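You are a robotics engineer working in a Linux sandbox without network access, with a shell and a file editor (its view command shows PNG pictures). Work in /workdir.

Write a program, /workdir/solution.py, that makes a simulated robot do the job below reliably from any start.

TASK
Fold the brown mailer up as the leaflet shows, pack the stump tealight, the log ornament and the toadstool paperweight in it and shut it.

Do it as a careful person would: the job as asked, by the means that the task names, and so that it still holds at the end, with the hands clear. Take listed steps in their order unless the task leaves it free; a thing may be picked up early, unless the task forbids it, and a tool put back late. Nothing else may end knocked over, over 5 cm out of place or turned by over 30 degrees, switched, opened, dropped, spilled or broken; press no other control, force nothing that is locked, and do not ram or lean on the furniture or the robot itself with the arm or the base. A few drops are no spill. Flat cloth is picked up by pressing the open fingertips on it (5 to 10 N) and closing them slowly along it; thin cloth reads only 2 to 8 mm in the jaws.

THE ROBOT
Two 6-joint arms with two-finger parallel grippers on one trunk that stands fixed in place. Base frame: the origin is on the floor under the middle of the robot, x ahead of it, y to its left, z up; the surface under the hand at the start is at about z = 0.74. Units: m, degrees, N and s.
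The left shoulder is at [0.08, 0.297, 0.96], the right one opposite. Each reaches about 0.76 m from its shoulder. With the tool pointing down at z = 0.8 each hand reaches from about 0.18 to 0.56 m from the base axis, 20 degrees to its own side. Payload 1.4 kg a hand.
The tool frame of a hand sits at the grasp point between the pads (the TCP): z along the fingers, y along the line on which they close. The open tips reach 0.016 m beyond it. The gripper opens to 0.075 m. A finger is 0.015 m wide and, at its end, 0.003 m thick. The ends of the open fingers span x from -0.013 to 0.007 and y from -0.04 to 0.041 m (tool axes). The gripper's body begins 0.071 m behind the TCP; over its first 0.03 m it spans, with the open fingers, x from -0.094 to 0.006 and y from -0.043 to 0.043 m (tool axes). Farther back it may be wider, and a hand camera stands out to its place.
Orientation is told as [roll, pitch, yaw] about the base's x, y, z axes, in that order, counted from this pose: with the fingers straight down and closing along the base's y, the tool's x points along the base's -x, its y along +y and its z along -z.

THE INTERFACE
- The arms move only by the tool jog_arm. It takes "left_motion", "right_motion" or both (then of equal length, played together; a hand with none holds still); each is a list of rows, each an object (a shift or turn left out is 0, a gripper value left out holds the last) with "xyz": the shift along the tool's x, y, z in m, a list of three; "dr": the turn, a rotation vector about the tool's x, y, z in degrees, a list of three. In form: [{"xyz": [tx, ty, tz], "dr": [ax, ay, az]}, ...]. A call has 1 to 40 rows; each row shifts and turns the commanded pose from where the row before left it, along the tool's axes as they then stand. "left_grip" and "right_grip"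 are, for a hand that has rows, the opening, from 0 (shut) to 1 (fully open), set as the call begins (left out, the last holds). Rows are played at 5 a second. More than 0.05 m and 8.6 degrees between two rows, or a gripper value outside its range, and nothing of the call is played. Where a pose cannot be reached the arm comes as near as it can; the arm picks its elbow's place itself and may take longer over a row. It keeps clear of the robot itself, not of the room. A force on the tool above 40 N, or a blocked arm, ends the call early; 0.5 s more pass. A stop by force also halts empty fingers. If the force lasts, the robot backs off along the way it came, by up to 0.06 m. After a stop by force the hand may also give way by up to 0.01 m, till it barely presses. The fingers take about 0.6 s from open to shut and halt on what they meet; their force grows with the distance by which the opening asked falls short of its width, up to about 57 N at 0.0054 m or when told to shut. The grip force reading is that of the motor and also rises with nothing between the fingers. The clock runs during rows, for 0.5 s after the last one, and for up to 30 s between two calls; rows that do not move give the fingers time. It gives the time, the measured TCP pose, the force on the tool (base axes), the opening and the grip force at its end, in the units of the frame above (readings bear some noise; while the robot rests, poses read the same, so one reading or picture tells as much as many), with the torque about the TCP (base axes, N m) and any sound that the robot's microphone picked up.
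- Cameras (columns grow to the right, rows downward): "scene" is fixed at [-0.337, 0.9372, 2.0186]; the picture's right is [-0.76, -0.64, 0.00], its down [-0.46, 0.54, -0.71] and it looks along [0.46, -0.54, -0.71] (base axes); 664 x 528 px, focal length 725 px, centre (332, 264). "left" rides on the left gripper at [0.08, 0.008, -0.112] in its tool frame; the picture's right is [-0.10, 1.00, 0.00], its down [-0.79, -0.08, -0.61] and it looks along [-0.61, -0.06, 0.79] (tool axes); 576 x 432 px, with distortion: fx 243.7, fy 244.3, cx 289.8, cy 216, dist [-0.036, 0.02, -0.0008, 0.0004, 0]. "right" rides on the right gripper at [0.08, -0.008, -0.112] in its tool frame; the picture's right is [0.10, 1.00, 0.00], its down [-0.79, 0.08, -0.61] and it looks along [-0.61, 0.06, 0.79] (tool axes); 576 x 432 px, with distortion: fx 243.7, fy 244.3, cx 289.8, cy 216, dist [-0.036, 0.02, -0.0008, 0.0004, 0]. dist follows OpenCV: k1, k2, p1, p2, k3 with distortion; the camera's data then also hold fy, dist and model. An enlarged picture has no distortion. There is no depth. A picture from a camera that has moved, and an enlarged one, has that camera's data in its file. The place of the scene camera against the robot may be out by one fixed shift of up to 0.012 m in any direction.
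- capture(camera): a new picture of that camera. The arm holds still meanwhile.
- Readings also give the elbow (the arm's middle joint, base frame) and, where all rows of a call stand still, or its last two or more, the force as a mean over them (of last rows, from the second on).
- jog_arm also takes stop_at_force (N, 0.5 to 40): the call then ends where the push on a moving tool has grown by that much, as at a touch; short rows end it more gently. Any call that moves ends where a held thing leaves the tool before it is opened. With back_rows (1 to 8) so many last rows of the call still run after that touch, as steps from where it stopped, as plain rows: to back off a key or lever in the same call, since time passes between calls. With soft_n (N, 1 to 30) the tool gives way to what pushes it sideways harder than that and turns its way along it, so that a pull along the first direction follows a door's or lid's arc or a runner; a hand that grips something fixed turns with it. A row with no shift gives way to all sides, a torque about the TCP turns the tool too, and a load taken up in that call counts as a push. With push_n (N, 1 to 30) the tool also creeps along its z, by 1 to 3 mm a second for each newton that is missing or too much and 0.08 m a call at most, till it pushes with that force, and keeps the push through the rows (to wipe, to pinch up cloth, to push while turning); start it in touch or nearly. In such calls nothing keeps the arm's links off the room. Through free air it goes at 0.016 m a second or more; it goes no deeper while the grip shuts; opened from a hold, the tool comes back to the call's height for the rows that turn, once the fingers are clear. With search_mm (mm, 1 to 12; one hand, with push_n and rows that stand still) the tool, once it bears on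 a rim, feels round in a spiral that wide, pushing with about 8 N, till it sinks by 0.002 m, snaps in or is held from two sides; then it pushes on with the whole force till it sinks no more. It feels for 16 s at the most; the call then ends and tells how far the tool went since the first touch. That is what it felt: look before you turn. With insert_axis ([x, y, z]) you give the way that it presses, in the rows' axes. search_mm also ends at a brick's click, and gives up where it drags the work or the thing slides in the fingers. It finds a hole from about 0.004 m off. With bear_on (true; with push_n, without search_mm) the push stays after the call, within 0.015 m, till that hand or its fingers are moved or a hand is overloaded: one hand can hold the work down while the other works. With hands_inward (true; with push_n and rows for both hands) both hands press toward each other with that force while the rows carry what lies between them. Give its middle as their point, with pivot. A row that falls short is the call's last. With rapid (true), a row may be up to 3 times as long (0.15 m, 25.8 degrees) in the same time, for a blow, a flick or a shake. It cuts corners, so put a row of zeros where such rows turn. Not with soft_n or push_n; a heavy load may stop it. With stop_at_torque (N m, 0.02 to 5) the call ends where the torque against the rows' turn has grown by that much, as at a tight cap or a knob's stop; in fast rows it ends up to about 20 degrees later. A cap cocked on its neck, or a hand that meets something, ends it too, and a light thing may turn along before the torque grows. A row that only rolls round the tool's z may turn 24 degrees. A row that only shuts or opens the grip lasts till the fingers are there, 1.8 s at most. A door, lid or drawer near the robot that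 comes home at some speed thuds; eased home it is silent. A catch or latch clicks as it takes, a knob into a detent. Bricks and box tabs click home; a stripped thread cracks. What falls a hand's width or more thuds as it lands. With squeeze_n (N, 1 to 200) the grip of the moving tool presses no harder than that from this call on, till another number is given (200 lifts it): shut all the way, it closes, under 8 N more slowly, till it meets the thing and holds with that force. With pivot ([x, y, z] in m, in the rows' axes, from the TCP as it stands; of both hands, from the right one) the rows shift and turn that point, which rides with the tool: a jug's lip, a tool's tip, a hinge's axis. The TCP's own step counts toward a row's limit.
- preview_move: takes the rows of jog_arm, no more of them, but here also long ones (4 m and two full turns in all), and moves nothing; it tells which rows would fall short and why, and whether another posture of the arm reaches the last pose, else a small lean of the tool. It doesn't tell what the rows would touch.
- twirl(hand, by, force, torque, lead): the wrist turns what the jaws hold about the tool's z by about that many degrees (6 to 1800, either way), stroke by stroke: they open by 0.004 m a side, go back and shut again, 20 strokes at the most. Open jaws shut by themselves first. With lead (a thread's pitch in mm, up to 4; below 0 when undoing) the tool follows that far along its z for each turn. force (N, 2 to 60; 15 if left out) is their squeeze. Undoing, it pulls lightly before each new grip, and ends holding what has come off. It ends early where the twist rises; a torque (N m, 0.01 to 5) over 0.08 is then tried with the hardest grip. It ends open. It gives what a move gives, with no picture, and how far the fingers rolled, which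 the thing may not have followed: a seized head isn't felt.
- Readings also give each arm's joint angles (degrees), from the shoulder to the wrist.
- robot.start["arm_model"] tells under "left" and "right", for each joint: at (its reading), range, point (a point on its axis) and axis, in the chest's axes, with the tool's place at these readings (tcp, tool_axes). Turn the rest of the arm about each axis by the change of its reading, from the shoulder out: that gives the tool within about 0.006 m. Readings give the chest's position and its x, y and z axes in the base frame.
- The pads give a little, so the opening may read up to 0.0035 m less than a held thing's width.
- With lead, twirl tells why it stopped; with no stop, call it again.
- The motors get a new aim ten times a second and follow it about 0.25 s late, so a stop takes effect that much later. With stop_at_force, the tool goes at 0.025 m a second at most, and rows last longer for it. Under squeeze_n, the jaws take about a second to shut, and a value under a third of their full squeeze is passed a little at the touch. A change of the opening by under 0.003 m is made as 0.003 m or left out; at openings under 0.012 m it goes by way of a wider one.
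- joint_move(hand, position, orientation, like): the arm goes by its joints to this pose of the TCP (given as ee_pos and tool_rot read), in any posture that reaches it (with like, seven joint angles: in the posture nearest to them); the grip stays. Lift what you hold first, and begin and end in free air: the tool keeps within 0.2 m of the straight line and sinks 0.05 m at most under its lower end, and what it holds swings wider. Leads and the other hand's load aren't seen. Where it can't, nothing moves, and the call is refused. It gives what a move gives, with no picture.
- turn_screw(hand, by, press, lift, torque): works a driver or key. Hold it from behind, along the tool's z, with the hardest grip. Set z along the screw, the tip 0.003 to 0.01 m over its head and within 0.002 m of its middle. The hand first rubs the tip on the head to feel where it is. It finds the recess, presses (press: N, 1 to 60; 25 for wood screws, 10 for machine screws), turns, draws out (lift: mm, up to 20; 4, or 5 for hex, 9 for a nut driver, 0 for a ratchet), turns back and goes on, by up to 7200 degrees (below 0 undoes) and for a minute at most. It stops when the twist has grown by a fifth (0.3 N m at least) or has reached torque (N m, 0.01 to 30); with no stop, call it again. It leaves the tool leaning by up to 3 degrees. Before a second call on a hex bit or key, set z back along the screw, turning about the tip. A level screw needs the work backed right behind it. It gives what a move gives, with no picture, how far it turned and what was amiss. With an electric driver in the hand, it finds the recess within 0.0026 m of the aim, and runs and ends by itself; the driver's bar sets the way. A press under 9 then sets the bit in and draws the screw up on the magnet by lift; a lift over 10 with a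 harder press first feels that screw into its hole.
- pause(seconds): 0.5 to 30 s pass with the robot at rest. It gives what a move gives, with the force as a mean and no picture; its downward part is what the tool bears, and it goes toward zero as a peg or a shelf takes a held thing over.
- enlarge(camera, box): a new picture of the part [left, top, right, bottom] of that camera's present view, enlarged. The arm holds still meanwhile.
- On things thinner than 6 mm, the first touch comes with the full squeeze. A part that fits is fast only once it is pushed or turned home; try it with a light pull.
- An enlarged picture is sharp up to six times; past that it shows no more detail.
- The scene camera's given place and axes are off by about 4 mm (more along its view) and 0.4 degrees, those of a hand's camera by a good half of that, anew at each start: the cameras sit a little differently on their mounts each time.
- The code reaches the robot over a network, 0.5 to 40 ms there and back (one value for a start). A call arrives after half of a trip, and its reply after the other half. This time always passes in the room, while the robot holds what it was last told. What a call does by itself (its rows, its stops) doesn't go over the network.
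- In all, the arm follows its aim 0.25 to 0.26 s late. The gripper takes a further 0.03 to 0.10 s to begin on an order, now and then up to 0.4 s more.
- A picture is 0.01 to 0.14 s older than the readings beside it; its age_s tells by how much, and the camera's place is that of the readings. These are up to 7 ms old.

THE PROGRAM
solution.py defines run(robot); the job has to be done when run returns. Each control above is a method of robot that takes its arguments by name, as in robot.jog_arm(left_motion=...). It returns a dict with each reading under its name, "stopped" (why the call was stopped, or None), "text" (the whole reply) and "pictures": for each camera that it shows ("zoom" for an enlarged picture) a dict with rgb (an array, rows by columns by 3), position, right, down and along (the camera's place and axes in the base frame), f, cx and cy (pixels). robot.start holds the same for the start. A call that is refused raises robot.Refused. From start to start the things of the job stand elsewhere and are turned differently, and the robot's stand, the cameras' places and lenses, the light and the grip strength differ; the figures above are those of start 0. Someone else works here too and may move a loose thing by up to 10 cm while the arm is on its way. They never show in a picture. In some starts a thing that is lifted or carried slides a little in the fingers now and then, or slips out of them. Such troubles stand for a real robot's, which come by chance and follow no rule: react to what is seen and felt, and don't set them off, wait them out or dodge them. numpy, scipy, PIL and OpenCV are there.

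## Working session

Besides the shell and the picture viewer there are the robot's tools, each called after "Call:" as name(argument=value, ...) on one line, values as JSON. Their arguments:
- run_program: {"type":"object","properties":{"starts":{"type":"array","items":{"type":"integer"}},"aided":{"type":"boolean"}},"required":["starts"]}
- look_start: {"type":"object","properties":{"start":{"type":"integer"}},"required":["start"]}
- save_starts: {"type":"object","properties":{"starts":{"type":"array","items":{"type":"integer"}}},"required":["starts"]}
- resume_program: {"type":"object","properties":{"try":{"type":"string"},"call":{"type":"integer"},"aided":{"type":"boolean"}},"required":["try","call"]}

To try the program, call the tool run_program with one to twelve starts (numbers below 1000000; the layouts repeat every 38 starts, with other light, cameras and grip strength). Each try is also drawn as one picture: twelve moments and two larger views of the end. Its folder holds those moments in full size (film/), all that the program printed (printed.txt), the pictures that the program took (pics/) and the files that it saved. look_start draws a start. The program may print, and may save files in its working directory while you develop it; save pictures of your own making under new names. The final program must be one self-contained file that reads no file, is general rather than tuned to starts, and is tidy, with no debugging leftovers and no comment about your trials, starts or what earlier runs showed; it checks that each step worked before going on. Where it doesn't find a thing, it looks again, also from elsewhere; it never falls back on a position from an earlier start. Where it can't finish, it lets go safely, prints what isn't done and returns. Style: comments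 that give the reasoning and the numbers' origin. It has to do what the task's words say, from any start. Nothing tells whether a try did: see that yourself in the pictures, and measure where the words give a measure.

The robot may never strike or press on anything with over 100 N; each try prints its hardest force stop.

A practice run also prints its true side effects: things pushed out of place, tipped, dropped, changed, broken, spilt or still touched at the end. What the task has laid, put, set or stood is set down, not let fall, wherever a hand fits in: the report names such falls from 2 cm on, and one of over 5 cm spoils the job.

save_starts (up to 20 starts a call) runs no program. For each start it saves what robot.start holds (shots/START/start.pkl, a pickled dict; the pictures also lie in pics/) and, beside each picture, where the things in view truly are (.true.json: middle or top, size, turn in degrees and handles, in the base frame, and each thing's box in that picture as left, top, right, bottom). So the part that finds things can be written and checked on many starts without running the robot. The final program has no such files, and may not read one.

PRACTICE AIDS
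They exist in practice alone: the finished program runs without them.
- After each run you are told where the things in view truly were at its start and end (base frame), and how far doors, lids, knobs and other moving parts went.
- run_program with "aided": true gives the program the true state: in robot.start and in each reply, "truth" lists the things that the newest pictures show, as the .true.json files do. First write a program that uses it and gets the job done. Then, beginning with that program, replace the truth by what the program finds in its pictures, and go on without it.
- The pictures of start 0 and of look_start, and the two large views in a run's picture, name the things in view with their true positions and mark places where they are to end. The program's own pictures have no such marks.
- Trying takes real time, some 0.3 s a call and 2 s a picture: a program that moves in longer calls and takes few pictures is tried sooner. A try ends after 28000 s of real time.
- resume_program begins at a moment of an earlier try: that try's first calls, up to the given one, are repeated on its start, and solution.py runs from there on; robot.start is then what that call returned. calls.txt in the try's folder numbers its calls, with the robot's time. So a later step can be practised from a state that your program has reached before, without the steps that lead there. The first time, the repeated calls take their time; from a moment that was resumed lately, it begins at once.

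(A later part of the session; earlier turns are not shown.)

```bash
cd /workdir; sed -n 225,305p src/g_fold.py; cat src/h_job.py
```

```text
        """Scoop up the lid by its far end, then slide down it to the back wall."""
        holder, hand = self.front_hand, self.lid_hand

        def hold(out, z, roll=54, force=None):
            return self.at(holder, 0, out, z, 0, 0, roll, force=force)
        self.move({holder: [hold(120, 90, 45), hold(32, 70), hold(32, 18)]}, grip={holder: 0})
        self.move({holder: [hold(32, 3), hold(32, 5, force=(0, -1, -22))]}, step=7, swing=3)
        self.move({hand: [self.at(hand, 0, out, z, 0, 0, 45) for out, z in ((310, 110), (295, 25), (250, 12))]}, grip={hand: 0})
        spiral = ((15, 195), (30, 195), (45, 195), (60, 195), (75, 190), (85, 150), (90, 100), (92, 45))
        self.move({hand: [self.on_arc(hand, 0, 54, a, r, 45, gap=3, across=150 / r) for a, r in spiral]}, step=25)
        self.move({hand: [self.on_arc(hand, 0, 54, a, 42, 45, gap=3, across=4.5) for a in (105, 125)]}, step=12)
        self.overbend(hand, 0, 46, 35, 155.5)
        self.move({hand: [self.at(hand, 0, 140, 60, 0, 0, 45), self.at(hand, 0, 200, 100, 0, 0, 45)]}, step=25)
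        self.expect({'back': 84, 'back ear+': -25, 'back ear-': -25})
        self.expect({'base': 0}, .2)
        self.move({holder: [hold(30, 12, 50), hold(100, 60, 48)]})

    def front_wall(self, _):
        holder, hand, lane = self.lid_hand, self.front_hand, 60      # the hands pass each other
        lean = np.interp(self.mailer[0], (335, 380), (8, 22))       # close in, that keeps the camera off the chest

        def hold(out, z, force=None):
            return self.at(holder, -10, out, z, -25, lean, 0, force=force)
        self.move({holder: self.over_lid(holder) + [hold(-25, 35), hold(24, 18)],
                   hand: [self.at(hand, lane, 150, 60, 0, 0, 48)]}, grip={holder: 0, hand: 0})
        self.move({holder: [hold(24, 3), hold(24, 5, (0, -1, -22))]}, step=7, swing=3)
        self.move({hand: [self.at(hand, lane, 125, 10, 0, 0, 48), self.at(hand, lane, 99, 7, 0, 0, 48)]}, step=20)
        arc = ((15, 42), (30, 44), (45, 48), (60, 52), (75, 54), (90, 54), (110, 52), (125, 50))
        self.move({hand: [self.on_arc(hand, lane, 54, a, r, 55, gap=3, across=4.5) for a, r in arc]}, step=12)
        self.overbend(hand, lane, 48, 52, 149)
        self.move({hand: [self.at(hand, lane, 140, 80, 0, 0, 40), self.at(hand, 0, 230, 140, 0, 10, 30)]}, step=25)
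        self.expect({'front': 82, 'front ear+': -17, 'front ear-': -17})
        self.move({holder: [hold(22, 20), hold(-15, 80)]})

    # --------------------------------------------------- the ears and the side walls

    @contextmanager
    def base_held(self, hand):
        """Press the shut fingertips on the base, between the walls."""
        def hold(z, force=None):
            return self.at(hand, -8, 40, z, 0, 30, 12, force=force)
        self.move({hand: [self.at(hand, -15, 150, 150, 5, 25, 12), hold(110), hold(18)]}, grip={hand: 0})
        self.move({hand: [hold(4), hold(6, (0, 0, -22))]}, step=12, swing=3)
        yield
        self.move({hand: [hold(10)]}, step=20)
        self.move({hand: [self.at(hand, -12, 42, 100, 0, 30, 12), self.at(hand, -25, 170, 135, 0, 25, 15)]})

    def ear(self, hand, wall):
        """Sweep an ear round until it nearly lies on its wall."""
        crease, sign = wall + ' ear' + END[hand], 1 if wall == 'back' else -1
        # Yaw, lean and roll along the sweep that keep the fins off the walls.
        attitudes = {'back': ((0, 0, 0, 0, 0), (5, 5, 25, 40, 45), (45, 50, 45, 38, 33)),
                     'front': ((0, 0, -25, -30, -35), (5, 5, 0, -10, -15), (45, 50, 48, 45, 42))}[wall]

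        def pose(angle, force=0, radius=40, above=0, lean=0, gap=6):
            # The push also brings the wall more upright for a while.
            stand = min(90, self.angle(wall) + np.interp(angle, (0, 20, 70, 110), (0, 12, 8, 0)))

            def off_wall(out, up, inward):
                return np.array([sign * (up * cos(stand) - inward * sin(stand)), out, up * sin(stand) + inward * cos(stand)])
            push = off_wall(-sin(angle), 0, cos(angle))
            spot = (sign * 54, 89.8, CARD / 2 + above) + off_wall(radius * cos(angle), 17, radius * sin(angle)) - gap * push
            turned = [np.interp(angle, (0, 45, 90, 130, 165), values) for values in attitudes]
            return self.at(hand, *spot, *np.add(turned, (0, lean, 0)), force=force * push)
        start, gap = min(self.angle(crease), 0), 20 if wall == 'back' else 38
        self.move({hand: [pose(start, 0, 75, 70, 20 * (sign > 0), gap), pose(start, 0, 60, 25, 0, gap), pose(start, 0, 42, 10, 0, gap)]},
                  grip={hand: 0})
        self.move({hand: [pose(angle, 2.5) for angle in (start, 5, 20, 40, 60, 80)]}, step=12)
        # The back wall gives way by more than the front one, as its lid pulls it outward.
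        self.move({hand: [pose(angle, 2.5) for angle in (100, 120, 140, 155, 165)] + [pose(172, 4)] * (sign > 0)}, step=12)
        self.move({hand: [pose(angle) for angle in (140, 110, 80, 60)] + [pose(60, 0, 60, 60, 10, 25)]}, step=15)
        self.expect({crease: 86, wall: self.angle(wall) - 8})

    def ears(self, hand, _):
        with self.base_held(OTHER[hand]):
            for wall in ('back', 'front'):          # the other way round, the hand would open the front ear again
                if self.angle(wall + ' ear' + END[hand]) < EAR_IN:
                    self.ear(hand, wall)

    def on_side(self, hand, outer, inner, roll, tip=TIP, force=0, gap=3, radius=40):
        """A pose under the inner wall, with the outer wall at its angle and the inner wall turned on by inner."""


# --------------------------------------------------------------------- the job

EAR_IN = 65


class Job(Folder):
    """The steps in the leaflet's order, each checked in pictures and tried again if need be."""

    def survey(self, *doubtful):
        """Look the mailer and the things over; again from closer by if the mailer is not where it was."""
        for _ in range(3):
            with suppress(Missed):
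                self.stand_by()
            before = self.mailer
            views, share = self.measure(*doubtful)
            if share > .85 and np.linalg.norm(self.mailer[:2] - before[:2]) < 30:
                self.note_things(views)
                return
        raise Failed('make out how the mailer lies')

    def achieve(self, what, action, done, doubtful=(), station=None, tries=4):
        for attempt in range(tries):
            if station is not None:
                self.bring(station)
            try:
                action(attempt)
            except Missed:
                self.withdraw()
            self.survey(*doubtful)
            if done():
                return
        raise Failed(what)

    def plan_stations(self):
        """Where the mailer is worked on. The arms bend a crease well only if it runs ahead between
        them, so the lid first lies to the side that is nearer, and then away from the robot."""
        self.lid_hand = 'left' if self.mailer[2] > -90 else 'right'
        self.front_hand, side = OTHER[self.lid_hand], SIDE[self.lid_hand]
        edge = min(x for x in range(100, 600, 5) if self.inside_table((x, 0)) > 0)
        foot = self.rear_at(np.arange(-100, 101, 5)).min()
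        # A side flap reaches 220 mm from the middle, and the base 93 mm.
        self.first = np.array([max(min(390, foot - 235), edge + 95, 350), -35 * side, 90 * side - 90.])
        self.second = np.array([max(420, edge + 85), 0, -90.])

    def zone(self, station):
        """Points of the table that the card and the low hands will still pass over."""
        places = list(self.route(station))
        lanes = [(self.second, y) for y in range(-270, 271, 30)]
        if station is self.first:
            places += list(np.linspace(self.first, self.second, 12))
            lanes += [(self.first, y * SIDE[self.lid_hand]) for y in range(-240, 331, 30)]
        angles = {} if station is self.first else self.belief.angles()
        card = np.concatenate([card_points(place, angles)[::3] for place in places])
        hands = [place[:2] + (x, y) for place, y in lanes for x in (-45, 0, 45)]
        return cKDTree(np.r_[card[card[:, 2] < TABLE + 30, :2], hands])

    def handle(self, name, action):
        """Do something with a thing. If that goes wrong, get clear and look for it again. One that has
        slipped out over the box and is nowhere on the table lies in the box."""
        try:
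            action()
        except Missed:
            over_box = self.taken is not None and (abs(self.spot(self.hand_for[name])[:2]) < (65, 110)).all()
            with suppress(Missed):
                self.put_back(name)
            self.withdraw()
            if name not in self.packed and not self.search(name):
                if not over_box or self.angle('outer+') < 80:
                    raise Failed('find the ' + name)
                self.note_packed(name)

    def clear_way(self, station):
        zone = self.zone(station)
        for _ in range(10):
            gaps = {name: zone.query(place[:2])[0] for name, place in self.things.items()}
            in_way = [name for name in gaps if gaps[name] < 50]
            if not in_way:
                return
            name = max(in_way, key=lambda name: abs(self.things[name][1]))
            self.handle(name, lambda: self.park(name, zone))
            self.survey()
        raise Failed('clear the table for the folding')

    def bring(self, station, closeness=1.):
        """Have the mailer at its station, with the things out of the way. The slack is what the joints'
        ranges allow; it widens with each try, since a poor place is still better than giving up."""
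        slack, reserve = np.array((35, 35, 10) if station is self.first else (18, 28, 5.5)), 0
        for attempt in range(9):
            self.clear_way(station)
            if (abs(self.mailer - station) < slack * (closeness + attempt / 6)).all():
                return
            try:
                if self.angle('back') < 30:
                    self.slide_blank(station, reserve)
                elif self.angle('front') > 55 and self.angle('lid') < 15:
                    self.shift_box(station)
                else:
                    return
            except Missed:
                self.withdraw()
                reserve = min(reserve + 3, 9)
            self.survey()
        raise Failed('move the mailer to where both arms reach it')

    def put_in(self, name):
        for _ in range(6):
            self.bring(self.second)
            if self.packing(name, self.things[name], self.obstacles(name))[0] < 0:
                self.handle(name, lambda: self.park(name, self.zone(self.second)))
            else:
                self.handle(name, lambda: self.pack(name))
            self.survey()
            if name in self.packed:
                return
        raise Failed('pack the ' + name)

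    def set_up(self):
        self.settle(*HANDS)
        self.calibrate()
        self.explore()
        self.share_out()
        self.plan_stations()
        self.survey()
        self.bring(self.first, .4)

    def walls(self):
        angle = self.angle
        self.achieve('start the front and back walls', self.start_walls, lambda: angle('front') > 12 and angle('back') > 6,
                     (('base', 'back'), 'base', 'front'), self.first)
        self.achieve('fold the back wall up', self.back_wall, lambda: angle('back') > 65, ('back', 'back ear+', 'back ear-'), self.first)
        self.achieve('fold the front wall up', self.front_wall, lambda: angle('front') > 65, ('front', 'front ear+', 'front ear-'))
        self.bring(self.second, .7)

    def all_ears(self):
        for hand in HANDS:
            ears = 'back ear' + END[hand], 'front ear' + END[hand]
            self.achieve('fold the ears in', partial(self.ears, hand), lambda: min(map(self.angle, ears)) > EAR_IN,
                         (*ears, 'front', 'back'), self.second)

    def outer_walls(self):
        for hand in HANDS:
            side = 'outer' + END[hand], 'inner' + END[hand]
            self.achieve('fold the outer walls up', partial(self.raise_side, hand), lambda: self.angle(side[0]) > 22, side, self.second, 6)

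    def inner_walls(self):
        for hand in HANDS[::-1]:
            outer, clicks = 'outer' + END[hand], self.clicks

            def locked():
                return self.clicks > clicks
            self.achieve('roll the inner walls down', partial(self.lock_side, hand, locked),
                         lambda: hand in self.seated and self.angle(outer) > 80, (outer,), self.second, 6)

    def contents(self):
        for name in ROW:
            self.put_in(name)

    def wings(self):
        for hand in HANDS[::-1]:
            wing = 'wing' + END[hand]
            self.achieve('fold the wings in', partial(self.wing, hand), lambda: self.angle(wing) > 78, (wing,), self.second)

    def lid(self):
        # The shut lid lies inside the box's outline, so pictures tell only that it has not sprung up
        # again. The fingers tell that it went home, just under the walls' 62 mm.
        self.achieve('shut the lid', self.shut, lambda: self.lid_height < 64 and self.angle('lid') > 74, ('lid', 'tuck'), self.second)

    STEPS = {'set_up': 'finding and placing the mailer', 'walls': 'the front and back walls', 'all_ears': 'the ears',
             'outer_walls': 'the outer walls', 'inner_walls': 'the inner walls', 'contents': 'the packing',
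             'wings': "the lid's wings", 'lid': 'shutting the lid'}


def run(robot):
    job, left = Job(robot), dict(Job.STEPS)
    try:
        for step in Job.STEPS:
            getattr(job, step)()
            del left[step]
        print('Done: the mailer is folded, packed and shut.')
    except (Failed, Missed, robot.Refused) as failure:
        job.withdraw()
        print(f'Could not {failure}.' if isinstance(failure, Failed) else 'A move was stopped or refused.')
        print('Not done:', ', '.join(left.values()))
```

```bash
cd /workdir; cat src/d_motion.py; cat dev/x0.py; cat build.sh resume.sh; ls runs/062_start1005 runs/062_start1005/pics | head -80
```

```text
# ---------------------------------------------------------------------- motion

class Failed(Exception):
    """A step that could not be done."""


class Missed(Exception):
    """An attempt that went wrong on the way: a move was stopped, or the fingers are empty."""


# Degrees by which each joint gives way to 1 N m, servo and structure together.
GIVE = np.array([.7, .75, .7, 4.3, 4.5, 5.5])
# Points of the hand in the tool frame. The tips touch a surface about 2 mm before their nominal 16.
TIP = np.array([0., 0., 18.])


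def lifted(pose, height):
    return pose[0] + height * UP, pose[1]


def pressing(hand, pose, point, force):
    """The command under which the soft arm stands at pose while this point of the tool exerts force."""
    p, R = pose
    solution = joints(hand, p, R)
    if solution is None:
        return pose
    contact = p + R @ point
    for give, pivot, axis in list(zip(GIVE, *solution[1:]))[::-1]:
        Q = turn(axis * give * (axis @ cross(contact - pivot, force)) / 1000)
        p, R = pivot + Q @ (p - pivot), Q @ R
    return p, R


class Rig:
    """The robot, commanded in true poses."""

    def __init__(self, robot):
        self.robot, self.reply = robot, robot.start
        self.belief = Belief()
        self.scene0 = robot.start['pictures']['scene']
        self.rng = np.random.default_rng(0)
        self.command = {hand: tool_reading(self.reply, hand) for hand in HANDS}    # the robot keeps this between calls
        self.goal = {hand: self.pose(hand) for hand in HANDS}
        self.trim = {hand: np.zeros(3) for hand in HANDS}
        self.clicks, self.last_moved = 0, HANDS

    def pose(self, hand):
        return self.belief.true_pose(hand, *tool_reading(self.reply, hand))

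    def force(self, hand):
        return np.array(self.reply.get(hand + '_mean force', self.reply[hand + '_contact_force']))

    def opening(self, hand):
        return self.reply[hand + '_width'] * 1000

    def move(self, paths, step=40, swing=8, grip=None, rest=0, **options):
        """Take the hands through their lists of poses, in step with each other. step and swing are the
        mm and degrees of a row, which lasts 0.2 s; grip gives openings in mm."""
        grip = grip or {}
        hands = self.last_moved = [hand for hand in HANDS if hand in paths or hand in grip]
        if grip:
            options.setdefault('squeeze_n', 200)        # lifts the limit of an earlier call
        dense = {hand: [self.goal[hand]] for hand in hands}
        for k in range(max([len(path) for path in paths.values()], default=0)):
            legs = {hand: (dense[hand][-1], paths[hand][k] if k < len(paths.get(hand, ())) else dense[hand][-1])
                    for hand in hands}
            count = max(max(np.linalg.norm(b[0] - a[0]) / step, np.linalg.norm(turn_vector(a[1].T @ b[1])) / swing)
                        for a, b in legs.values())
            count = max(1, int(np.ceil(count - .01)))
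            for hand, (a, b) in legs.items():
                dense[hand] += [blend(a, b, (i + 1) / count) for i in range(count)]
        rows = {}
        for hand in hands:
            rows[hand] = self.rows(hand, dense[hand], hand in paths) + [{'xyz': [0, 0, 0]}] * rest
            rows[hand] = rows[hand] or [{'xyz': [0, 0, 0]}]
        for first in range(0, len(rows[hands[0]]), 40):
            call = {hand + '_motion': rows[hand][first:first + 40] for hand in hands}
            call.update({hand + '_grip': width / 75 for hand, width in grip.items()})
            self.reply = self.robot.jog_arm(**call, **options)
            self.clicks += self.reply['text'].partition('heard:')[2].count('click')
            if self.reply['stopped'] or 'out of reach' in self.reply['text']:
                self.settle(*hands)
                raise Missed

    def rows(self, hand, poses, moving):
        """Rows through the poses after the first. What the belief has changed since the last call,
        and with it the reading that belongs to the first pose, is spread over them."""
        if not moving:
            return [{'xyz': [0, 0, 0]}] * (len(poses) - 1)
        readings = [self.belief.read_pose(hand, p + self.trim[hand], R) for p, R in poses]
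        p, R = self.command[hand]
        shift, twist = p - readings[0][0], turn_vector(R @ readings[0][1].T)
        rows = []
        for k, (q, Q) in enumerate(readings[1:], 1):
            left = max(0, 1 - k / min(len(poses) - 1, 6))
            q, Q = q + left * shift, turn(left * twist) @ Q
            move, spin = R.T @ (q - p), turn_vector(R.T @ Q)
            # A row may not exceed 50 mm or 8.6 degrees; what is cut off goes into the next.
            move, spin = move * min(1, 49 / (np.linalg.norm(move) + 1e-9)), spin * min(1, 8.55 / (np.linalg.norm(spin) + 1e-9))
            rows.append({'xyz': (move / 1000).tolist(), 'dr': spin.tolist()})
            p, R = p + R @ move, R @ turn(spin)
        self.command[hand], self.goal[hand] = (p, R), poses[-1]
        return rows

    def settle(self, *hands):
        """Command the hands to where they stand. That takes their loads off, and after a stop it is
        the only way to know the commanded poses again, from which all rows count."""
        for hand in hands:
            self.command[hand], self.goal[hand] = tool_reading(self.reply, hand), self.pose(hand)
            self.relax(hand)
            with suppress(self.robot.Refused):
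                self.reply = self.robot.joint_move(hand=hand, position=list(self.reply[hand + '_ee_pos']),
                                                   orientation=list(self.reply[hand + '_tool_rot']))

    def steer(self, hand, pose, tip, force, tolerance=3., reach=30., tries=2, others=None, **options):
        """Bring a point of the tool to its place in pose while it exerts about this force. Friction in
        the joints and the creases leaves it up to 25 mm behind; it then aims that much farther, up to
        reach. Returns by how much it still misses."""
        (W, _), mirror = self.bench(), np.array([1, SIDE[hand], 1])
        tip, command = mirror * tip, pressing(hand, pose, mirror * tip, W @ (mirror * force))
        paths = {hand: [command], **(others or {})}
        for attempt in range(tries + 1):
            self.move(paths, **options)
            p, R = self.pose(hand)
            miss = pose[0] + pose[1] @ tip - p - R @ tip
            if np.linalg.norm(miss) < tolerance or attempt == tries:
                return np.linalg.norm(miss)
            self.trim[hand] = (self.trim[hand] + miss).clip(-reach, reach)
            paths, options = {hand: [command]}, {}

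    def pinch(self, hand, squeeze, least, most, rest=5):
        """Shut the fingers and make sure, by their opening in mm, that they hold what they should."""
        self.move({}, grip={hand: 0}, rest=rest, squeeze_n=squeeze)
        if not least < self.opening(hand) < most:
            raise Missed

    def relax(self, *hands):
        """Drop what steer has added, over the first rows of the next move."""
        for hand in hands:
            self.trim[hand] = np.zeros(3)

    def look(self, camera, box=None):
        if box is None:
            picture = self.robot.capture(camera=camera)['pictures'][camera]
        else:
            picture = self.robot.enlarge(camera=camera, box=box)['pictures']['zoom']
        return View(camera, picture, self.reply)

    def scene_box(self, centre, radius):
        """The part of the scene picture that holds a ball around centre."""
        view = View('scene', self.scene0, self.reply)
        c, R, _ = self.belief.camera(view, self.belief.x)
        local = (centre - c) @ R
        half = np.minimum(view.focal[0] * radius / local[2] * np.array([view.width / view.height, 1]), view.centre)
        middle = np.clip(view.pixels(local), half, 2 * view.centre - half)
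        return [int(k) for k in (*(middle - half), *(middle + half))]

    def observe(self, view, jitter=1., need=.45):
        """Update the belief from a view, if that bears out enough of the outline. Returns that share."""
        belief = self.belief
        belief.reset(belief.at['jitter'], 0, jitter * np.array([.3, .3, .3, .07, .07, .07]) * (.2 if view.name == 'scene' else 1))
        x = lock_on(belief, view, belief.x.copy(), self.rng)
        fit = fit_outline(belief, view, x, (10, 7, 5, 4, 3, 3))
        if fit is None:
            return 0
        x, P, support = fit
        share = np.mean(support > .2)
        if share >= need:
            belief.x, belief.P = x, P
        return share

    def place(self, point, R=None):
        """A point, or a pose, of the mailer's frame in the base frame."""
        M, origin = self.belief.frame()
        point = M @ np.asarray(point, float) + origin
        return point if R is None else (point, M @ R)

    def bench(self):
        """The mailer's frame, turned by quarters to lie nearest to the base frame."""
        M, origin = self.belief.frame()
        return M @ rz(-90 * round(self.belief.x[self.belief.at['mailer']][2] / 90)), origin

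    def at(self, hand, ahead, out, z, yaw=0, lean=0, roll=0, tip=TIP, force=None):
        """A pose at the mailer, told alike for both hands: ahead is away from the robot and out toward
        the hand's own side. yaw turns the fins inward, roll swings the tips inward. tip is the point of
        the tool that goes to the place, its y outward; force (ahead, out, up) is what it exerts there."""
        W, origin = self.bench()
        mirror = np.array([1, SIDE[hand], 1])
        R = W @ attitude(-SIDE[hand] * yaw, lean, -SIDE[hand] * roll)
        pose = origin + W @ (mirror * (ahead, out, z)) - R @ (mirror * tip), R
        return pose if force is None else pressing(hand, pose, mirror * tip, W @ (mirror * force))

    def spot(self, hand, tip=TIP):
        """Where a point of the tool is, as (ahead, out, z)."""
        (W, origin), (p, R) = self.bench(), self.pose(hand)
        mirror = np.array([1, SIDE[hand], 1])
        return mirror * (W.T @ (p + R @ (mirror * tip) - origin))


# ---- development helpers
import builtins, pickle, time, sys, traceback
np.set_printoptions(precision=1, suppress=True, linewidth=200)
_log = open('log.txt', 'w')
_states = open('states.pkl', 'wb') if _log.name == 'log.txt' else None
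def log(*a): builtins.print(*a, file=_log, flush=True)
TN = {'front wall': 'front', 'back wall': 'back', 'lid': 'lid', 'tuck flap': 'tuck'}
for _a, _e in (('right', '+'), ('left', '-')):
    TN.update({_a + ' front ear': 'front ear' + _e, _a + ' back ear': 'back ear' + _e, _a + ' outer wall': 'outer' + _e, _a + ' wall top': 'top' + _e, _a + ' inner wall': 'inner' + _e, _a + ' wing': 'wing' + _e, _a + ' lid wing': 'wing' + _e})
def true_angles(r):
    d = {TN.get(t['name'][13:], t['name']): t['now'] for t in r.get('truth', []) if 'now' in t}
    m = true_mailer(r)
    return d if m is None else {**d, 'base': m[3]}
def true_mailer(r):
    for t in r.get('truth', []):
        if t['name'] == 'brown mailer': return np.array([t['centre'][0] * 1000, t['centre'][1] * 1000, t['yaw'], t['tilt']])
def true_things(r): return {t['name']: np.r_[np.array(t['centre']) * 1000, t['yaw'], t['tilt']] for t in r.get('truth', []) if t['name'] in SHAPES}
def abbr(k): return k.replace('front ear', 'fe').replace('back ear', 'be').replace('outer', 'o').replace('inner', 'i').replace('top', 't').replace('wing', 'w').replace('front', 'F').replace('back', 'B')
def short(d, lim=1.5): return ' '.join('%s%d' % (abbr(k) + ':', round(d[k])) for k in CREASES if k in d and abs(d[k]) > lim)
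def ints(a): return '-' if a is None else '(' + ','.join('%d' % round(k) for k in a) + ')'
STATE = None; UNTIL = None
class Spy:
    def __init__(s, robot): s.robot = robot; s.n = 0; s.start = s.last = {**robot.start, 'pictures': {'scene': None, **robot.start.get('pictures', {})}}; s.Refused = robot.Refused; s.angles = {}; s.things = {}
    def __getattr__(s, name):
        def call(**kw):
            r = getattr(s.robot, name)(**kw); s.n += 1; s.last = r; s.angles.update(true_angles(r)); s.things.update(true_things(r))
            odd = [l for l in r['text'].split('\n') if l and not l.startswith(('time', 'left_', 'right_', 'chest', 'stops so far', 'left joints allow', 'right joints allow'))]
            if odd and name not in ('capture', 'enlarge'): log('!! #%d' % s.n, name, len(kw.get('left_motion', kw.get('right_motion', ()))), ' | '.join(odd)[:300])
            return r
        return call
class Lab(Job):
    step = 0
    def __init__(s, robot):
        super().__init__(Spy(robot))
        if STATE: s.restore()
    def state(s):
        return pickle.dumps({**{k: v for k, v in s.__dict__.items() if k not in ('robot', 'reply', 'last_fit', 'belief')}, 'call': s.robot.n, 'belief': s.belief.__dict__, 'scene0': {**s.scene0, 'rgb': s.scene0['rgb'].shape}})
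    def mark(s, name):
        log('MARK', name, s.robot.n, '%.0fs' % s.reply['time']); open('mark_%s.pkl' % name, 'wb').write(s.state())
    def restore(s):
        import zlib, base64
        d = pickle.loads(zlib.decompress(base64.b64decode(STATE))); s.belief.__dict__.update(d.pop('belief')); s.robot.n = d.pop('call'); s.__dict__.update(d)
        s.scene0['rgb'] = np.zeros(s.scene0['rgb'], np.uint8)
    def move(s, paths, *a, **kw):
        f = sys._getframe(1)
        while f.f_code.co_name in ('steer', 'pinch', '<lambda>', 'brace'): f = f.f_back
        for h, w in paths.items():
            m = min(joint_margin(h, *p) for p in w)
            if m < 0: log('   MARGIN', f.f_code.co_name, h, round(m), [None if joints(h, *p) is None else ints(joints(h, *p)[0]) for p in w if joint_margin(h, *p) == m][:1])
        pickle.dump((s.robot.n, s.state()), _states); _states.flush()
        try: super().move(paths, *a, **kw)
        finally: s.say(f.f_code.co_name + ':%d' % s.robot.n, list(paths) or list(kw.get('grip', ())))
    def say(s, tag, hands=()):
        r = s.reply; o = ['  %.0fs' % r['time'], tag]; W, og = s.bench()
        for h in hands:
            m = np.array([1, SIDE[h], 1]); p, R = s.goal[h]
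            o += [h[0].upper(), ints(m * (W.T @ (p + R @ TIP - og))) + '>' + ints(s.spot(h)), 'F' + ints(-m * (W.T @ s.force(h))), 'w%.1f' % s.opening(h)]
        log(*o, '|', short(true_angles(r)), ints(true_mailer(r)), *[k[0] + ints(v) for k, v in true_things(r).items() if 'take' in tag or 'pack' in tag or 'park' in tag or 'set_down' in tag])
    def shot(s, u=0, v=0, z=20, radius=130):
        return s.look('scene', s.scene_box(s.place((u, v, z)), radius))
    def look(s, camera, box=None):
        v = super().look(camera, box); v.call = s.robot.n
        pickle.dump(dict(view={**{k: x for k, x in v.__dict__.items() if k not in ('warmth', 'hue')}, 'rgb': cv2.imencode('.png', v.rgb)[1]}, state=s.state(), angles=dict(s.robot.angles), things=dict(s.robot.things),
                         reply={k: x for k, x in s.robot.last.items() if k != 'pictures'}), open('view%03d.pkl' % s.robot.n, 'wb'))
        return v
    def observe(s, view, *a, **kw):
        sh = super().observe(view, *a, **kw); s.shares = getattr(s, 'shares', '')[-80:] + ' %.2f' % sh
        return sh
    def calibrate(s):
        super().calibrate(); log('CAL', s.shares, ints(s.mailer), ints(true_mailer(s.robot.start)), s.hues)
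    def plan_stations(s):
        super().plan_stations(); log('PLAN', s.first, s.second, 'foot', s.rear_at(np.arange(-300, 301, 100)), 'table y', s.table[:, 1].min(), s.table[:, 1].max(), {k[0]: (ints(v), s.hand_for[k][0], ints(s.robot.things.get(k))) for k, v in s.things.items()})
    def measure(s, *d, **kw):
        s.shares = ''; m0 = s.mailer; n = s.robot.n + 1; views, share = super().measure(*d, **kw); tr = s.robot.angles; a = s.belief.angles()
        log('SEE', n, s.shares, 'card%d' % (100 * share), ints(s.mailer), 'moved', ints(s.mailer - m0), ' '.join('%s=%d/%s' % (abbr(k), round(a[k]), round(tr[k]) if k in tr else '?') for k in dict.fromkeys(k for g in d for k in np.atleast_1d(g))),
            '| err', short({k: v - tr[k] for k, v in a.items() if k in tr}, 5.5))
        return views, share
    def achieve(s, what, action, *a, **kw):
        def act(k): log('TRY', what, k, s.robot.n); action(k)
        super().achieve(what, act, *a, **kw)
    def withdraw(s): log('!! WITHDRAW', [f.name + ':%d' % f.lineno for f in traceback.extract_tb(sys.exc_info()[2])][-4:]); super().withdraw()
    def park(s, name, zone): log('PARK', name, ints(s.things[name])); super().park(name, zone)
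    def pack(s, name): log('PACK', name, ints(s.things[name])); super().pack(name)
    def search(s, name): log('!! SEARCH', name); return super().search(name)
def run(robot):
    s = Lab(robot); s.STEPS = list(Job.STEPS)
    try:
        for k in range(s.step, len(s.STEPS)):
            s.step = k; s.mark(s.STEPS[k])
            if s.STEPS[k] == UNTIL: return
            getattr(s, s.STEPS[k])()
        s.shot(0, 0, 50, 120); log('DONE', s.robot.n, '%.0fs' % s.reply['time'], short(s.robot.angles))
    except Failed as e: s.withdraw(); log('FAILED', e); print('FAILED', e)
    except Exception: log('CRASH', traceback.format_exc()); print('CRASH')
#!/bin/bash
# usage: build.sh devfile...   (no argument: the final program)
cd /workdir; cat src/*.py > solution.py; if [ $# -gt 0 ]; then cat dev/x0.py >> solution.py; for f in "$@"; do cat dev/$f.py >> solution.py; done; fi; python3 -m py_compile solution.py
#!/bin/bash
# usage: resume.sh runprefix mark|callnumber devfile...
cd /workdir; r=$(ls -d runs/$1* | head -1); m=$2; shift; shift; ./build.sh "$@"
python3 - <<F
import zlib,base64,pickle
if '$m'.isdigit():
    f=open('$r/states.pkl','rb'); b=None
    while True:
        try: n,x=pickle.load(f)
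        except EOFError: break
        if n==int('$m'): b=x
else: b=open('$r/mark_$m.pkl','rb').read()
open('solution.py','a').write('\nSTATE=%r\n'%base64.b64encode(zlib.compress(b)))
print('$r','call',pickle.loads(b)['call'])
F
runs/062_start1005:
calls.txt
film
film.png
pics
printed.txt
solution.py

runs/062_start1005/pics:
000_left.json
000_left.png
000_right.json
000_right.png
000_scene.json
000_scene.png
004_scene.json
004_scene.png
005_scene.json
005_scene.png
006_zoom.json
006_zoom.png
008_left.json
008_left.png
009_right.json
009_right.png
011_left.json
011_left.png
012_right.json
012_right.png
015_left.json
015_left.png
016_right.json
016_right.png
018_left.json
018_left.png
019_right.json
019_right.png
022_left.json
022_left.png
023_right.json
023_right.png
025_left.json
025_left.png
026_right.json
026_right.png
028_scene.json
028_scene.png
029_left.json
029_left.png
030_right.json
030_right.png
032_scene.json
032_scene.png
033_left.json
033_left.png
034_right.json
034_right.png
036_scene.json
036_scene.png
037_left.json
037_left.png
038_right.json
038_right.png
040_scene.json
040_scene.png
041_left.json
041_left.png
042_right.json
042_right.png
044_zoom.json
044_zoom.png
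045_left.json
045_left.png
046_right.json
046_right.png
049_right.json
049_right.png
052_right.json
052_right.png
065_zoom.json
```

```bash
cd /workdir; echo "UNTIL='contents'" > dev/u_cont.py; ./build.sh u_cont; tail -3 solution.py; cat S G t12.py
```

```text
    except Failed as e: s.withdraw(); log('FAILED', e); print('FAILED', e)
    except Exception: log('CRASH', traceback.format_exc()); print('CRASH')
UNTIL='contents'
#!/usr/bin/env python3
# usage: S RUN [starts] - compact summary of the logs
import sys,re,glob
run=sys.argv[1]
for d in ([ 'runs/%s_start%s'%(run,s) for s in sys.argv[2:]] or sorted(glob.glob('runs/%s_start*'%run))):
    out=[]; last=None; n=0
    for l in open(d+'/log.txt'):
        l=l.rstrip()
        if re.match(r'  \d|CAL|PLAN',l): continue
        if l.startswith('SEE'):
            m=re.search(r'card(\d+).*moved \((-?\d+),(-?\d+),(-?\d+)\)',l)
            if int(m[1])>=93 and abs(int(m[2]))+abs(int(m[3]))<25 and abs(int(m[4]))<10: continue
            t='see#%s:c%s(%s,%s,%s)'%(l.split()[1],*m.groups())
        elif l.startswith('TRY'):
            w=l.split()
            if w[-2]=='0': continue
            t='RETRY(%s %s#%s)'%(w[3],w[-2],w[-1])
        elif l.startswith('MARK'): t='['+l.split()[1]+'#'+l.split()[2]+']'
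        elif l.endswith('heard: click, click'): t='CC'
        elif l.startswith(('PARK','PACK')): t=l.split()[0].lower()+':'+l.split()[1][:3]
        elif 'MARGIN' in l: t='margin(%s)'%' '.join(l.split()[1:4])
        elif 'WITHDRAW' in l: t='WD(%s)'%','.join(x for x in re.findall(r"'(\w+):",l) if x not in('move','achieve','act','run'))
        elif 'leant' in l: t='leant#'+l.split()[1][1:]; 
        elif l.startswith('!! #'):
            t=l.split()[1]+':'+re.sub(r'; the commanded pose.*|\(the readings.*|, approached as far as the arm can| \(1 is at the shoulder\)|the ','',' '.join(l.split()[4:]))[:95]
        else: t=l[:200]
        k=re.sub(r'#\d+','',t)
        if k==last: n+=1; continue
        if n: out.append('x%d'%(n+1))
        n=0; last=k; out.append(t)
    s=' '.join(out)
    print(d[5:],s if len(s)<1100 else s[:850]+' ... '+s[-200:])
#!/bin/bash
# usage: G RUN_startS pattern lines [keep-regex]  - compact log excerpt without the side panels' angles
grep -m1 -A$3 "$2" runs/$1/log.txt | cut -c1-260 | sed -E 's/(fe|be|o|t|i)[+-]:-?[0-9]+ ?//g; s/^ +[0-9]+s //; s/F:(89|90|91) //; s/B:(89|90|91) //; s/w[+-]:9[3-6] //g; s/ \| / /; s/(crease_|lower_|front_)//'
import sys,glob,re
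for d in sorted(glob.glob('runs/%s_start*'%sys.argv[1])):
    out=[];cur=None;click=False
    for l in open(d+'/log.txt'):
        if 'heard' in l and 'click' in l: click=True
        if '40 N' in l and cur is not None: cur.append('STOP')
        m=re.search(r'(press_side|press_ridge|leave_ridge):\d+ (\w) .*F\((-?\d+),(-?\d+),(-?\d+)\) w([\d.]+)',l)
        if m:
            e='+' if m[2]=='R' else '-'
            t=re.search(r' t\%s:(\d+)'%e,l)
            if cur is None: cur=[m[2]]
            if m[1]=='press_side': cur.append('%s%s/%d/%.0f'%('*' if click else '',t[1] if t else '?',-int(m[5]),float(m[6])))
            else: cur.append('r%s'%(t[1] if t else '?'))
            click=False
        elif cur and re.match(r'  \d',l): out.append(' '.join(cur)); cur=None
        if 'MARK contents' in l: break
    for o in out: print(d[9:],o)
```

Call:
run_program(starts=[1005,1003,1010,1007], aided=true)

```text
start 1005: the program ran to its end; ended at 467 s after 315 calls; force stops 0; side effects: none; picture: runs/063_start1005/film.png
truly, at the start (base frame, m): brown mailer middle [0.407, 0.131, 0.741], turned 176.0 degrees; stump tealight middle [0.396, 0.419, 0.75], turned 46.0 degrees; brown mailer inside top [0.407, 0.127, 0.743], turned 176.0 degrees; log ornament middle [0.639, 0.258, 0.75], turned -26.0 degrees; toadstool paperweight middle [0.38, -0.246, 0.75], turned -31.0 degrees; brown mailer right lid wing middle [0.293, -0.028, 0.741], turned to 0.0 degrees (shut 90.0, open 0.0); brown mailer right back ear middle [0.288, 0.056, 0.741], turned to 0.0 degrees (shut 90.0, open 0.0); brown mailer lid middle [0.396, -0.034, 0.741], turned to -0.0 degrees (shut 90.0, open 0.0); brown mailer tuck flap middle [0.391, -0.112, 0.741], turned to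 -0.0 degrees (shut 90.0, open 0.0); brown mailer back wall middle [0.402, 0.047, 0.741], turned to -0.0 degrees (shut 90.0, open 0.0); brown mailer right front ear middle [0.3, 0.22, 0.741], turned to -0.0 degrees (shut 90.0, open 0.0); brown mailer right outer wall middle [0.285, 0.139, 0.741], turned to -0.0 degrees (shut 90.0, open 0.0); brown mailer right wall top middle [0.252, 0.141, 0.741], turned to -0.0 degrees (shut 90.0, open 0.0); brown mailer right inner wall middle [0.22, 0.143, 0.741], turned to -0.0 degrees (shut 90.0, open 0.0); brown mailer front wall middle [0.413, 0.214, 0.741], turned to 0.0 degrees (shut 90.0, open 0.0); brown mailer left lid wing middle [0.499, -0.042, 0.741], turned to 0.0 degrees (shut 90.0, open 0.0)
truly, at the end (base frame, m): brown mailer middle [0.435, -0.004, 0.741], turned -91.0 degrees; stump tealight middle [0.396, 0.419, 0.75], turned 46.0 degrees; brown mailer inside top [0.439, -0.004, 0.743], turned -91.0 degrees; log ornament middle [0.639, 0.258, 0.75], turned -26.0 degrees; toadstool paperweight middle [0.328, -0.368, 0.75], turned -29.0 degrees; brown mailer right lid wing middle [0.487, -0.109, 0.853], turned to 1.3 degrees (shut 90.0, open 0.0); brown mailer left lid wing middle [0.491, 0.098, 0.853], turned to 0.0 degrees (shut 90.0, open 0.0); brown mailer left wall top middle [0.437, 0.086, 0.801], turned to 88.2 degrees (shut 90.0, open 0.0); brown mailer right wall top middle [0.433, -0.094, 0.801], turned to 78.3 degrees (shut 90.0, open 0.0); brown mailer left outer wall middle [0.437, 0.089, 0.771], turned to 89.5 degrees (shut 90.0, open 0.0); brown mailer right outer wall middle [0.433, -0.098, 0.771], turned to 89.6 degrees (shut 90.0, open 0.0); brown mailer left inner wall middle [0.437, 0.082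, 0.772], turned to 91.1 degrees (shut 90.0, open 0.0); brown mailer right inner wall middle [0.433, -0.091, 0.773], turned to 100.8 degrees (shut 90.0, open 0.0); brown mailer left back ear middle [0.467, 0.085, 0.77], turned to 89.5 degrees (shut 90.0, open 0.0); brown mailer tuck flap middle [0.49, -0.005, 0.931], turned to -0.5 degrees (shut 90.0, open 0.0); brown mailer lid middle [0.489, -0.005, 0.853], turned to 0.7 degrees (shut 90.0, open 0.0)
truly, parts that move: brown mailer right lid wing turns from 90 (shut) to 0 (open) degrees: 0 at the start, 0 to 12.1 on the way, 1.3 at the end; brown mailer right back ear turns from 90 (shut) to 0 (open) degrees: 0 at the start, -51.1 to 158.9 on the way, 89.5 at the end; brown mailer lid turns from 90 (shut) to 0 (open) degrees: -0 at the start, -10.8 to 1.1 on the way, 0.7 at the end; brown mailer tuck flap turns from 90 (shut) to 0 (open) degrees: -0 at the start, -0.6 to 1 on the way, -0.5 at the end; brown mailer back wall turns from 90 (shut) to 0 (open) degrees: -0 at the start, -0.1 to 153.2 on the way, 89.4 at the end; brown mailer right front ear turns from 90 (shut) to 0 (open) degrees: -0 at the start, -27.3 to 172 on the way, 89.5 at the end; brown mailer right outer wall turns from 90 (shut) to 0 (open) degrees: -0 at the start, -0 to 93.6 on the way, 89.6 at the end; brown mailer right wall top turns from 90 (shut) to 0 (open) degrees: -0 at the start, -0 to 81.9 on the way, 78.3 at the end

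start 1003: the program ran to its end; ended at 480 s after 312 calls; force stops 0; side effects: none; picture: runs/063_start1003/film.png
truly, at the start (base frame, m): brown mailer middle [0.475, 0.193, 0.741], turned -102.0 degrees; stump tealight middle [0.489, 0.47, 0.75], turned -13.0 degrees; brown mailer inside top [0.479, 0.192, 0.743], turned -102.0 degrees; log ornament middle [0.513, 0.558, 0.75], turned 96.0 degrees; toadstool paperweight middle [0.595, -0.112, 0.75], turned 138.0 degrees; brown mailer right front ear middle [0.371, 0.099, 0.741], turned to -0.0 degrees (shut 90.0, open 0.0); brown mailer right inner wall middle [0.436, 0.009, 0.741], turned to 0.0 degrees (shut 90.0, open 0.0); brown mailer right wall top middle [0.442, 0.04, 0.741], turned to 0.0 degrees (shut 90.0, open 0.0); brown mailer right outer wall middle [0.449, 0.073, 0.741], turned to -0.0 degrees (shut 90.0, open 0.0); brown mailer front wall middle [0.393, 0.21, 0.741], turned to 0.0 degrees (shut 90.0, open 0.0); brown mailer right back ear middle [0.531, 0.065, 0.741], turned to 0.0 degrees (shut 90.0, open 0.0); brown mailer back wall middle [0.557, 0.175, 0.741], turned to -0.0 degrees (shut 90.0, open 0.0); brown mailer right lid wing middle [0.615, 0.057, 0.741], turned to 0.0 degrees (shut 90.0, open 0.0); brown mailer left front ear middle [0.418, 0.321, 0.741], turned to -0.0 degrees (shut 90.0, open 0.0); brown mailer left outer wall middle [0.5, 0.313, 0.741], turned to -0.0 degrees (shut 90.0, open 0.0); brown mailer lid middle [0.637, 0.158, 0.741], turned to -0.0 degrees (shut 90.0, open 0.0)
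truly, at the end (base frame, m): brown mailer middle [0.435, 0.01, 0.741], turned -91.0 degrees; stump tealight middle [0.489, 0.47, 0.75], turned -13.0 degrees; brown mailer inside top [0.439, 0.01, 0.743], turned -91.0 degrees; log ornament middle [0.513, 0.558, 0.75], turned 96.0 degrees; toadstool paperweight middle [0.548, -0.314, 0.75], turned 137.0 degrees; brown mailer right lid wing middle [0.488, -0.094, 0.853], turned to 1.3 degrees (shut 90.0, open 0.0); brown mailer left lid wing middle [0.491, 0.113, 0.853], turned to 0.0 degrees (shut 90.0, open 0.0); brown mailer right wall top middle [0.434, -0.08, 0.801], turned to 83.7 degrees (shut 90.0, open 0.0); brown mailer left wall top middle [0.436, 0.101, 0.8], turned to 92.7 degrees (shut 90.0, open 0.0); brown mailer left outer wall middle [0.436, 0.104, 0.771], turned to 89.5 degrees (shut 90.0, open 0.0); brown mailer right outer wall middle [0.434, -0.083, 0.771], turned to 89.6 degrees (shut 90.0, open 0.0); brown mailer left inner wall middle [0.436, 0.097, 0.771], turned to 86.6 degrees (shut 90.0, open 0.0); brown mailer right inner wall middle [0.434, -0.076, 0.772], turned to 95.5 degrees (shut 90.0, open 0.0); brown mailer tuck flap middle [0.49, 0.01, 0.931], turned to -0.4 degrees (shut 90.0, open 0.0); brown mailer lid middle [0.49, 0.01, 0.853], turned to 0.6 degrees (shut 90.0, open 0.0); brown mailer front wall middle [0.381, 0.011, 0.771], turned to 89.9 degrees (shut 90.0, open 0.0)
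truly, parts that move: brown mailer right front ear turns from 90 (shut) to 0 (open) degrees: -0 at the start, -26.3 to 172 on the way, 89.5 at the end; brown mailer right inner wall turns from 90 (shut) to 0 (open) degrees: 0 at the start, 0 to 111.9 on the way, 95.5 at the end; brown mailer right wall top turns from 90 (shut) to 0 (open) degrees: 0 at the start, -0.1 to 86.4 on the way, 83.7 at the end; brown mailer right outer wall turns from 90 (shut) to 0 (open) degrees: -0 at the start, -0 to 93.2 on the way, 89.6 at the end; brown mailer front wall turns from 90 (shut) to 0 (open) degrees: 0 at the start, -0.1 to 146.3 on the way, 89.9 at the end; brown mailer right back ear turns from 90 (shut) to 0 (open) degrees: 0 at the start, -45.7 to 161.9 on the way, 89.5 at the end; brown mailer back wall turns from 90 (shut) to 0 (open) degrees: -0 at the start, -0 to 151.8 on the way, 89.4 at the end; brown mailer right lid wing turns from 90 (shut) to 0 (open) degrees: 0 at the start, 0 to 12.4 on the way, 1.3 at the end

start 1010: the program ran to its end; ended at 518 s after 352 calls; force stops 0; side effects: none; picture: runs/063_start1010/film.png
truly, at the start (base frame, m): brown mailer middle [0.407, 0.004, 0.741], turned -101.0 degrees; stump tealight middle [0.324, 0.222, 0.75], turned 47.0 degrees; brown mailer inside top [0.411, 0.003, 0.743], turned -101.0 degrees; log ornament middle [0.447, 0.277, 0.75], turned -112.0 degrees; toadstool paperweight middle [0.598, -0.297, 0.75], turned -25.0 degrees; brown mailer right front ear middle [0.304, -0.092, 0.741], turned to -0.0 degrees (shut 90.0, open 0.0); brown mailer right wall top middle [0.377, -0.149, 0.741], turned to 0.0 degrees (shut 90.0, open 0.0); brown mailer right outer wall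 middle [0.383, -0.117, 0.741], turned to -0.0 degrees (shut 90.0, open 0.0); brown mailer right inner wall middle [0.371, -0.181, 0.741], turned to 0.0 degrees (shut 90.0, open 0.0); brown mailer left front ear middle [0.348, 0.131, 0.741], turned to -0.0 degrees (shut 90.0, open 0.0); brown mailer front wall middle [0.325, 0.02, 0.741], turned to 0.0 degrees (shut 90.0, open 0.0); brown mailer right back ear middle [0.466, -0.123, 0.741], turned to 0.0 degrees (shut 90.0, open 0.0); brown mailer left outer wall middle [0.43, 0.125, 0.741], turned to -0.0 degrees (shut 90.0, open 0.0); brown mailer left wall top middle [0.437, 0.157, 0.741], turned to 0.0 degrees (shut 90.0, open 0.0); brown mailer left inner wall middle [0.443, 0.189, 0.741], turned to 0.0 degrees (shut 90.0, open 0.0); brown mailer back wall middle [0.489, -0.012, 0.741], turned to -0.0 degrees (shut 90.0, open 0.0)
truly, at the end (base frame, m): brown mailer middle [0.428, 0.006, 0.741], turned -91.0 degrees; stump tealight middle [0.524, 0.319, 0.75], turned 48.0 degrees; brown mailer inside top [0.432, 0.005, 0.743], turned -91.0 degrees; log ornament middle [0.421, 0.36, 0.75], turned -111.0 degrees; toadstool paperweight middle [0.598, -0.297, 0.75], turned -25.0 degrees; brown mailer right lid wing middle [0.482, -0.099, 0.853], turned to 1.3 degrees (shut 90.0, open 0.0); brown mailer left lid wing middle [0.487, 0.108, 0.853], turned to 0.1 degrees (shut 90.0, open 0.0); brown mailer left wall top middle [0.43, 0.096, 0.801], turned to 82.2 degrees (shut 90.0, open 0.0); brown mailer right wall top middle [0.427, -0.085, 0.8], turned to 90.9 degrees (shut 90.0, open 0.0); brown mailer left outer wall middle [0.43, 0.099, 0.771], turned to 89.6 degrees (shut 90.0, open 0.0); brown mailer right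 outer wall middle [0.427, -0.088, 0.771], turned to 89.5 degrees (shut 90.0, open 0.0); brown mailer left inner wall middle [0.43, 0.092, 0.772], turned to 97.0 degrees (shut 90.0, open 0.0); brown mailer right inner wall middle [0.427, -0.081, 0.771], turned to 88.4 degrees (shut 90.0, open 0.0); brown mailer right back ear middle [0.457, -0.085, 0.77], turned to 89.5 degrees (shut 90.0, open 0.0); brown mailer left back ear middle [0.461, 0.095, 0.77], turned to 89.5 degrees (shut 90.0, open 0.0); brown mailer tuck flap middle [0.487, 0.004, 0.931], turned to -0.8 degrees (shut 90.0, open 0.0)
truly, parts that move: brown mailer right front ear turns from 90 (shut) to 0 (open) degrees: -0 at the start, -60.1 to 172 on the way, 89.5 at the end; brown mailer right wall top turns from 90 (shut) to 0 (open) degrees: 0 at the start, 0 to 97.6 on the way, 90.9 at the end; brown mailer right outer wall turns from 90 (shut) to 0 (open) degrees: -0 at the start, -0 to 95.2 on the way, 89.5 at the end; brown mailer right inner wall turns from 90 (shut) to 0 (open) degrees: 0 at the start, 0 to 111.2 on the way, 88.4 at the end; brown mailer left front ear turns from 90 (shut) to 0 (open) degrees: -0 at the start, -56.1 to 171.9 on the way, 89.5 at the end; brown mailer front wall turns from 90 (shut) to 0 (open) degrees: 0 at the start, 0 to 155.7 on the way, 90.1 at the end; brown mailer right back ear turns from 90 (shut) to 0 (open) degrees: 0 at the start, -58.8 to 167.2 on the way, 89.5 at the end; brown mailer left outer wall turns from 90 (shut) to 0 (open) degrees: -0 at the start, -0 to 91 on the way, 89.6 at the end

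start 1007: the program ran to its end; ended at 522 s after 354 calls; force stops 3, the hardest at 40 N; side effects: none; picture: runs/063_start1007/film.png
truly, at the start (base frame, m): brown mailer middle [0.323, -0.065, 0.741], turned -18.0 degrees; stump tealight middle [0.444, 0.26, 0.75], turned 160.0 degrees; brown mailer inside top [0.324, -0.061, 0.743], turned -18.0 degrees; log ornament middle [0.253, 0.433, 0.75], turned -161.0 degrees; toadstool paperweight middle [0.469, -0.253, 0.75], turned -12.0 degrees; brown mailer front wall middle [0.297, -0.144, 0.741], turned to 0.0 degrees (shut 90.0, open 0.0); brown mailer tuck flap middle [0.398, 0.167, 0.741], turned to -0.0 degrees (shut 90.0, open 0.0); brown mailer left lid wing middle [0.276, 0.125, 0.741], turned to 0.0 degrees (shut 90.0, open 0.0); brown mailer lid middle [0.374, 0.093, 0.741], turned to -0.0 degrees (shut 90.0, open 0.0); brown mailer left front ear middle [0.19, -0.108, 0.741], turned to -0.0 degrees (shut 90.0, open 0.0); brown mailer right front ear middle [0.406, -0.178, 0.741], turned to -0.0 degrees (shut 90.0, open 0.0); brown mailer left outer wall middle [0.206, -0.027, 0.741], turned to -0.0 degrees (shut 90.0, open 0.0); brown mailer right outer wall middle [0.44, -0.103, 0.741], turned to -0.0 degrees (shut 90.0, open 0.0); brown mailer back wall middle [0.349, 0.015, 0.741], turned to -0.0 degrees (shut 90.0, open 0.0); brown mailer left wall top middle [0.175, -0.017, 0.741], turned to -0.0 degrees (shut 90.0, open 0.0); brown mailer right wall top middle [0.471, -0.113, 0.741], turned to 0.0 degrees (shut 90.0, open 0.0)
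truly, at the end (base frame, m): brown mailer middle [0.432, -0.007, 0.741], turned -91.0 degrees; stump tealight middle [0.396, 0.359, 0.75], turned 160.0 degrees; brown mailer inside top [0.436, -0.007, 0.743], turned -91.0 degrees; log ornament middle [0.253, 0.433, 0.75], turned -161.0 degrees; toadstool paperweight middle [0.393, -0.339, 0.75], turned -12.0 degrees; brown mailer right lid wing middle [0.486, -0.112, 0.853], turned to 1.3 degrees (shut 90.0, open 0.0); brown mailer left lid wing middle [0.491, 0.095, 0.853], turned to 0.2 degrees (shut 90.0, open 0.0); brown mailer right wall top middle [0.43, -0.097, 0.8], turned to 92.5 degrees (shut 90.0, open 0.0); brown mailer left wall top middle [0.434, 0.083, 0.801], turned to 88.1 degrees (shut 90.0, open 0.0); brown mailer right outer wall middle [0.43, -0.101, 0.771], turned to 89.5 degrees (shut 90.0, open 0.0); brown mailer left outer wall middle [0.434, 0.086, 0.771], turned to 89.5 degrees (shut 90.0, open 0.0); brown mailer right inner wall middle [0.43, -0.094, 0.771], turned to 86.8 degrees (shut 90.0, open 0.0); brown mailer left inner wall middle [0.434, 0.079, 0.772], turned to 91.2 degrees (shut 90.0, open 0.0); brown mailer left back ear middle [0.464, 0.082, 0.77], turned to 89.5 degrees (shut 90.0, open 0.0); brown mailer tuck flap middle [0.492, -0.008, 0.931], turned to -0.7 degrees (shut 90.0, open 0.0); brown mailer lid middle [0.489, -0.008, 0.853], turned to -1.8 degrees (shut 90.0, open 0.0)
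truly, parts that move: brown mailer front wall turns from 90 (shut) to 0 (open) degrees: 0 at the start, -0.1 to 148.8 on the way, 89.6 at the end; brown mailer tuck flap turns from 90 (shut) to 0 (open) degrees: -0 at the start, -0.7 to 0.9 on the way, -0.7 at the end; brown mailer left lid wing turns from 90 (shut) to 0 (open) degrees: 0 at the start, 0 to 0.2 on the way, 0.2 at the end; brown mailer lid turns from 90 (shut) to 0 (open) degrees: -0 at the start, -16.5 to 1.1 on the way, -1.8 at the end; brown mailer left front ear turns from 90 (shut) to 0 (open) degrees: -0 at the start, -33.5 to 172 on the way, 89.5 at the end; brown mailer right front ear turns from 90 (shut) to 0 (open) degrees: -0 at the start, -33.5 to 172 on the way, 89.5 at the end; brown mailer left outer wall turns from 90 (shut) to 0 (open) degrees: -0 at the start, -0 to 92.8 on the way, 89.5 at the end; brown mailer right outer wall turns from 90 (shut) to 0 (open) degrees: -0 at the start, -0 to 92.3 on the way, 89.5 at the end
```

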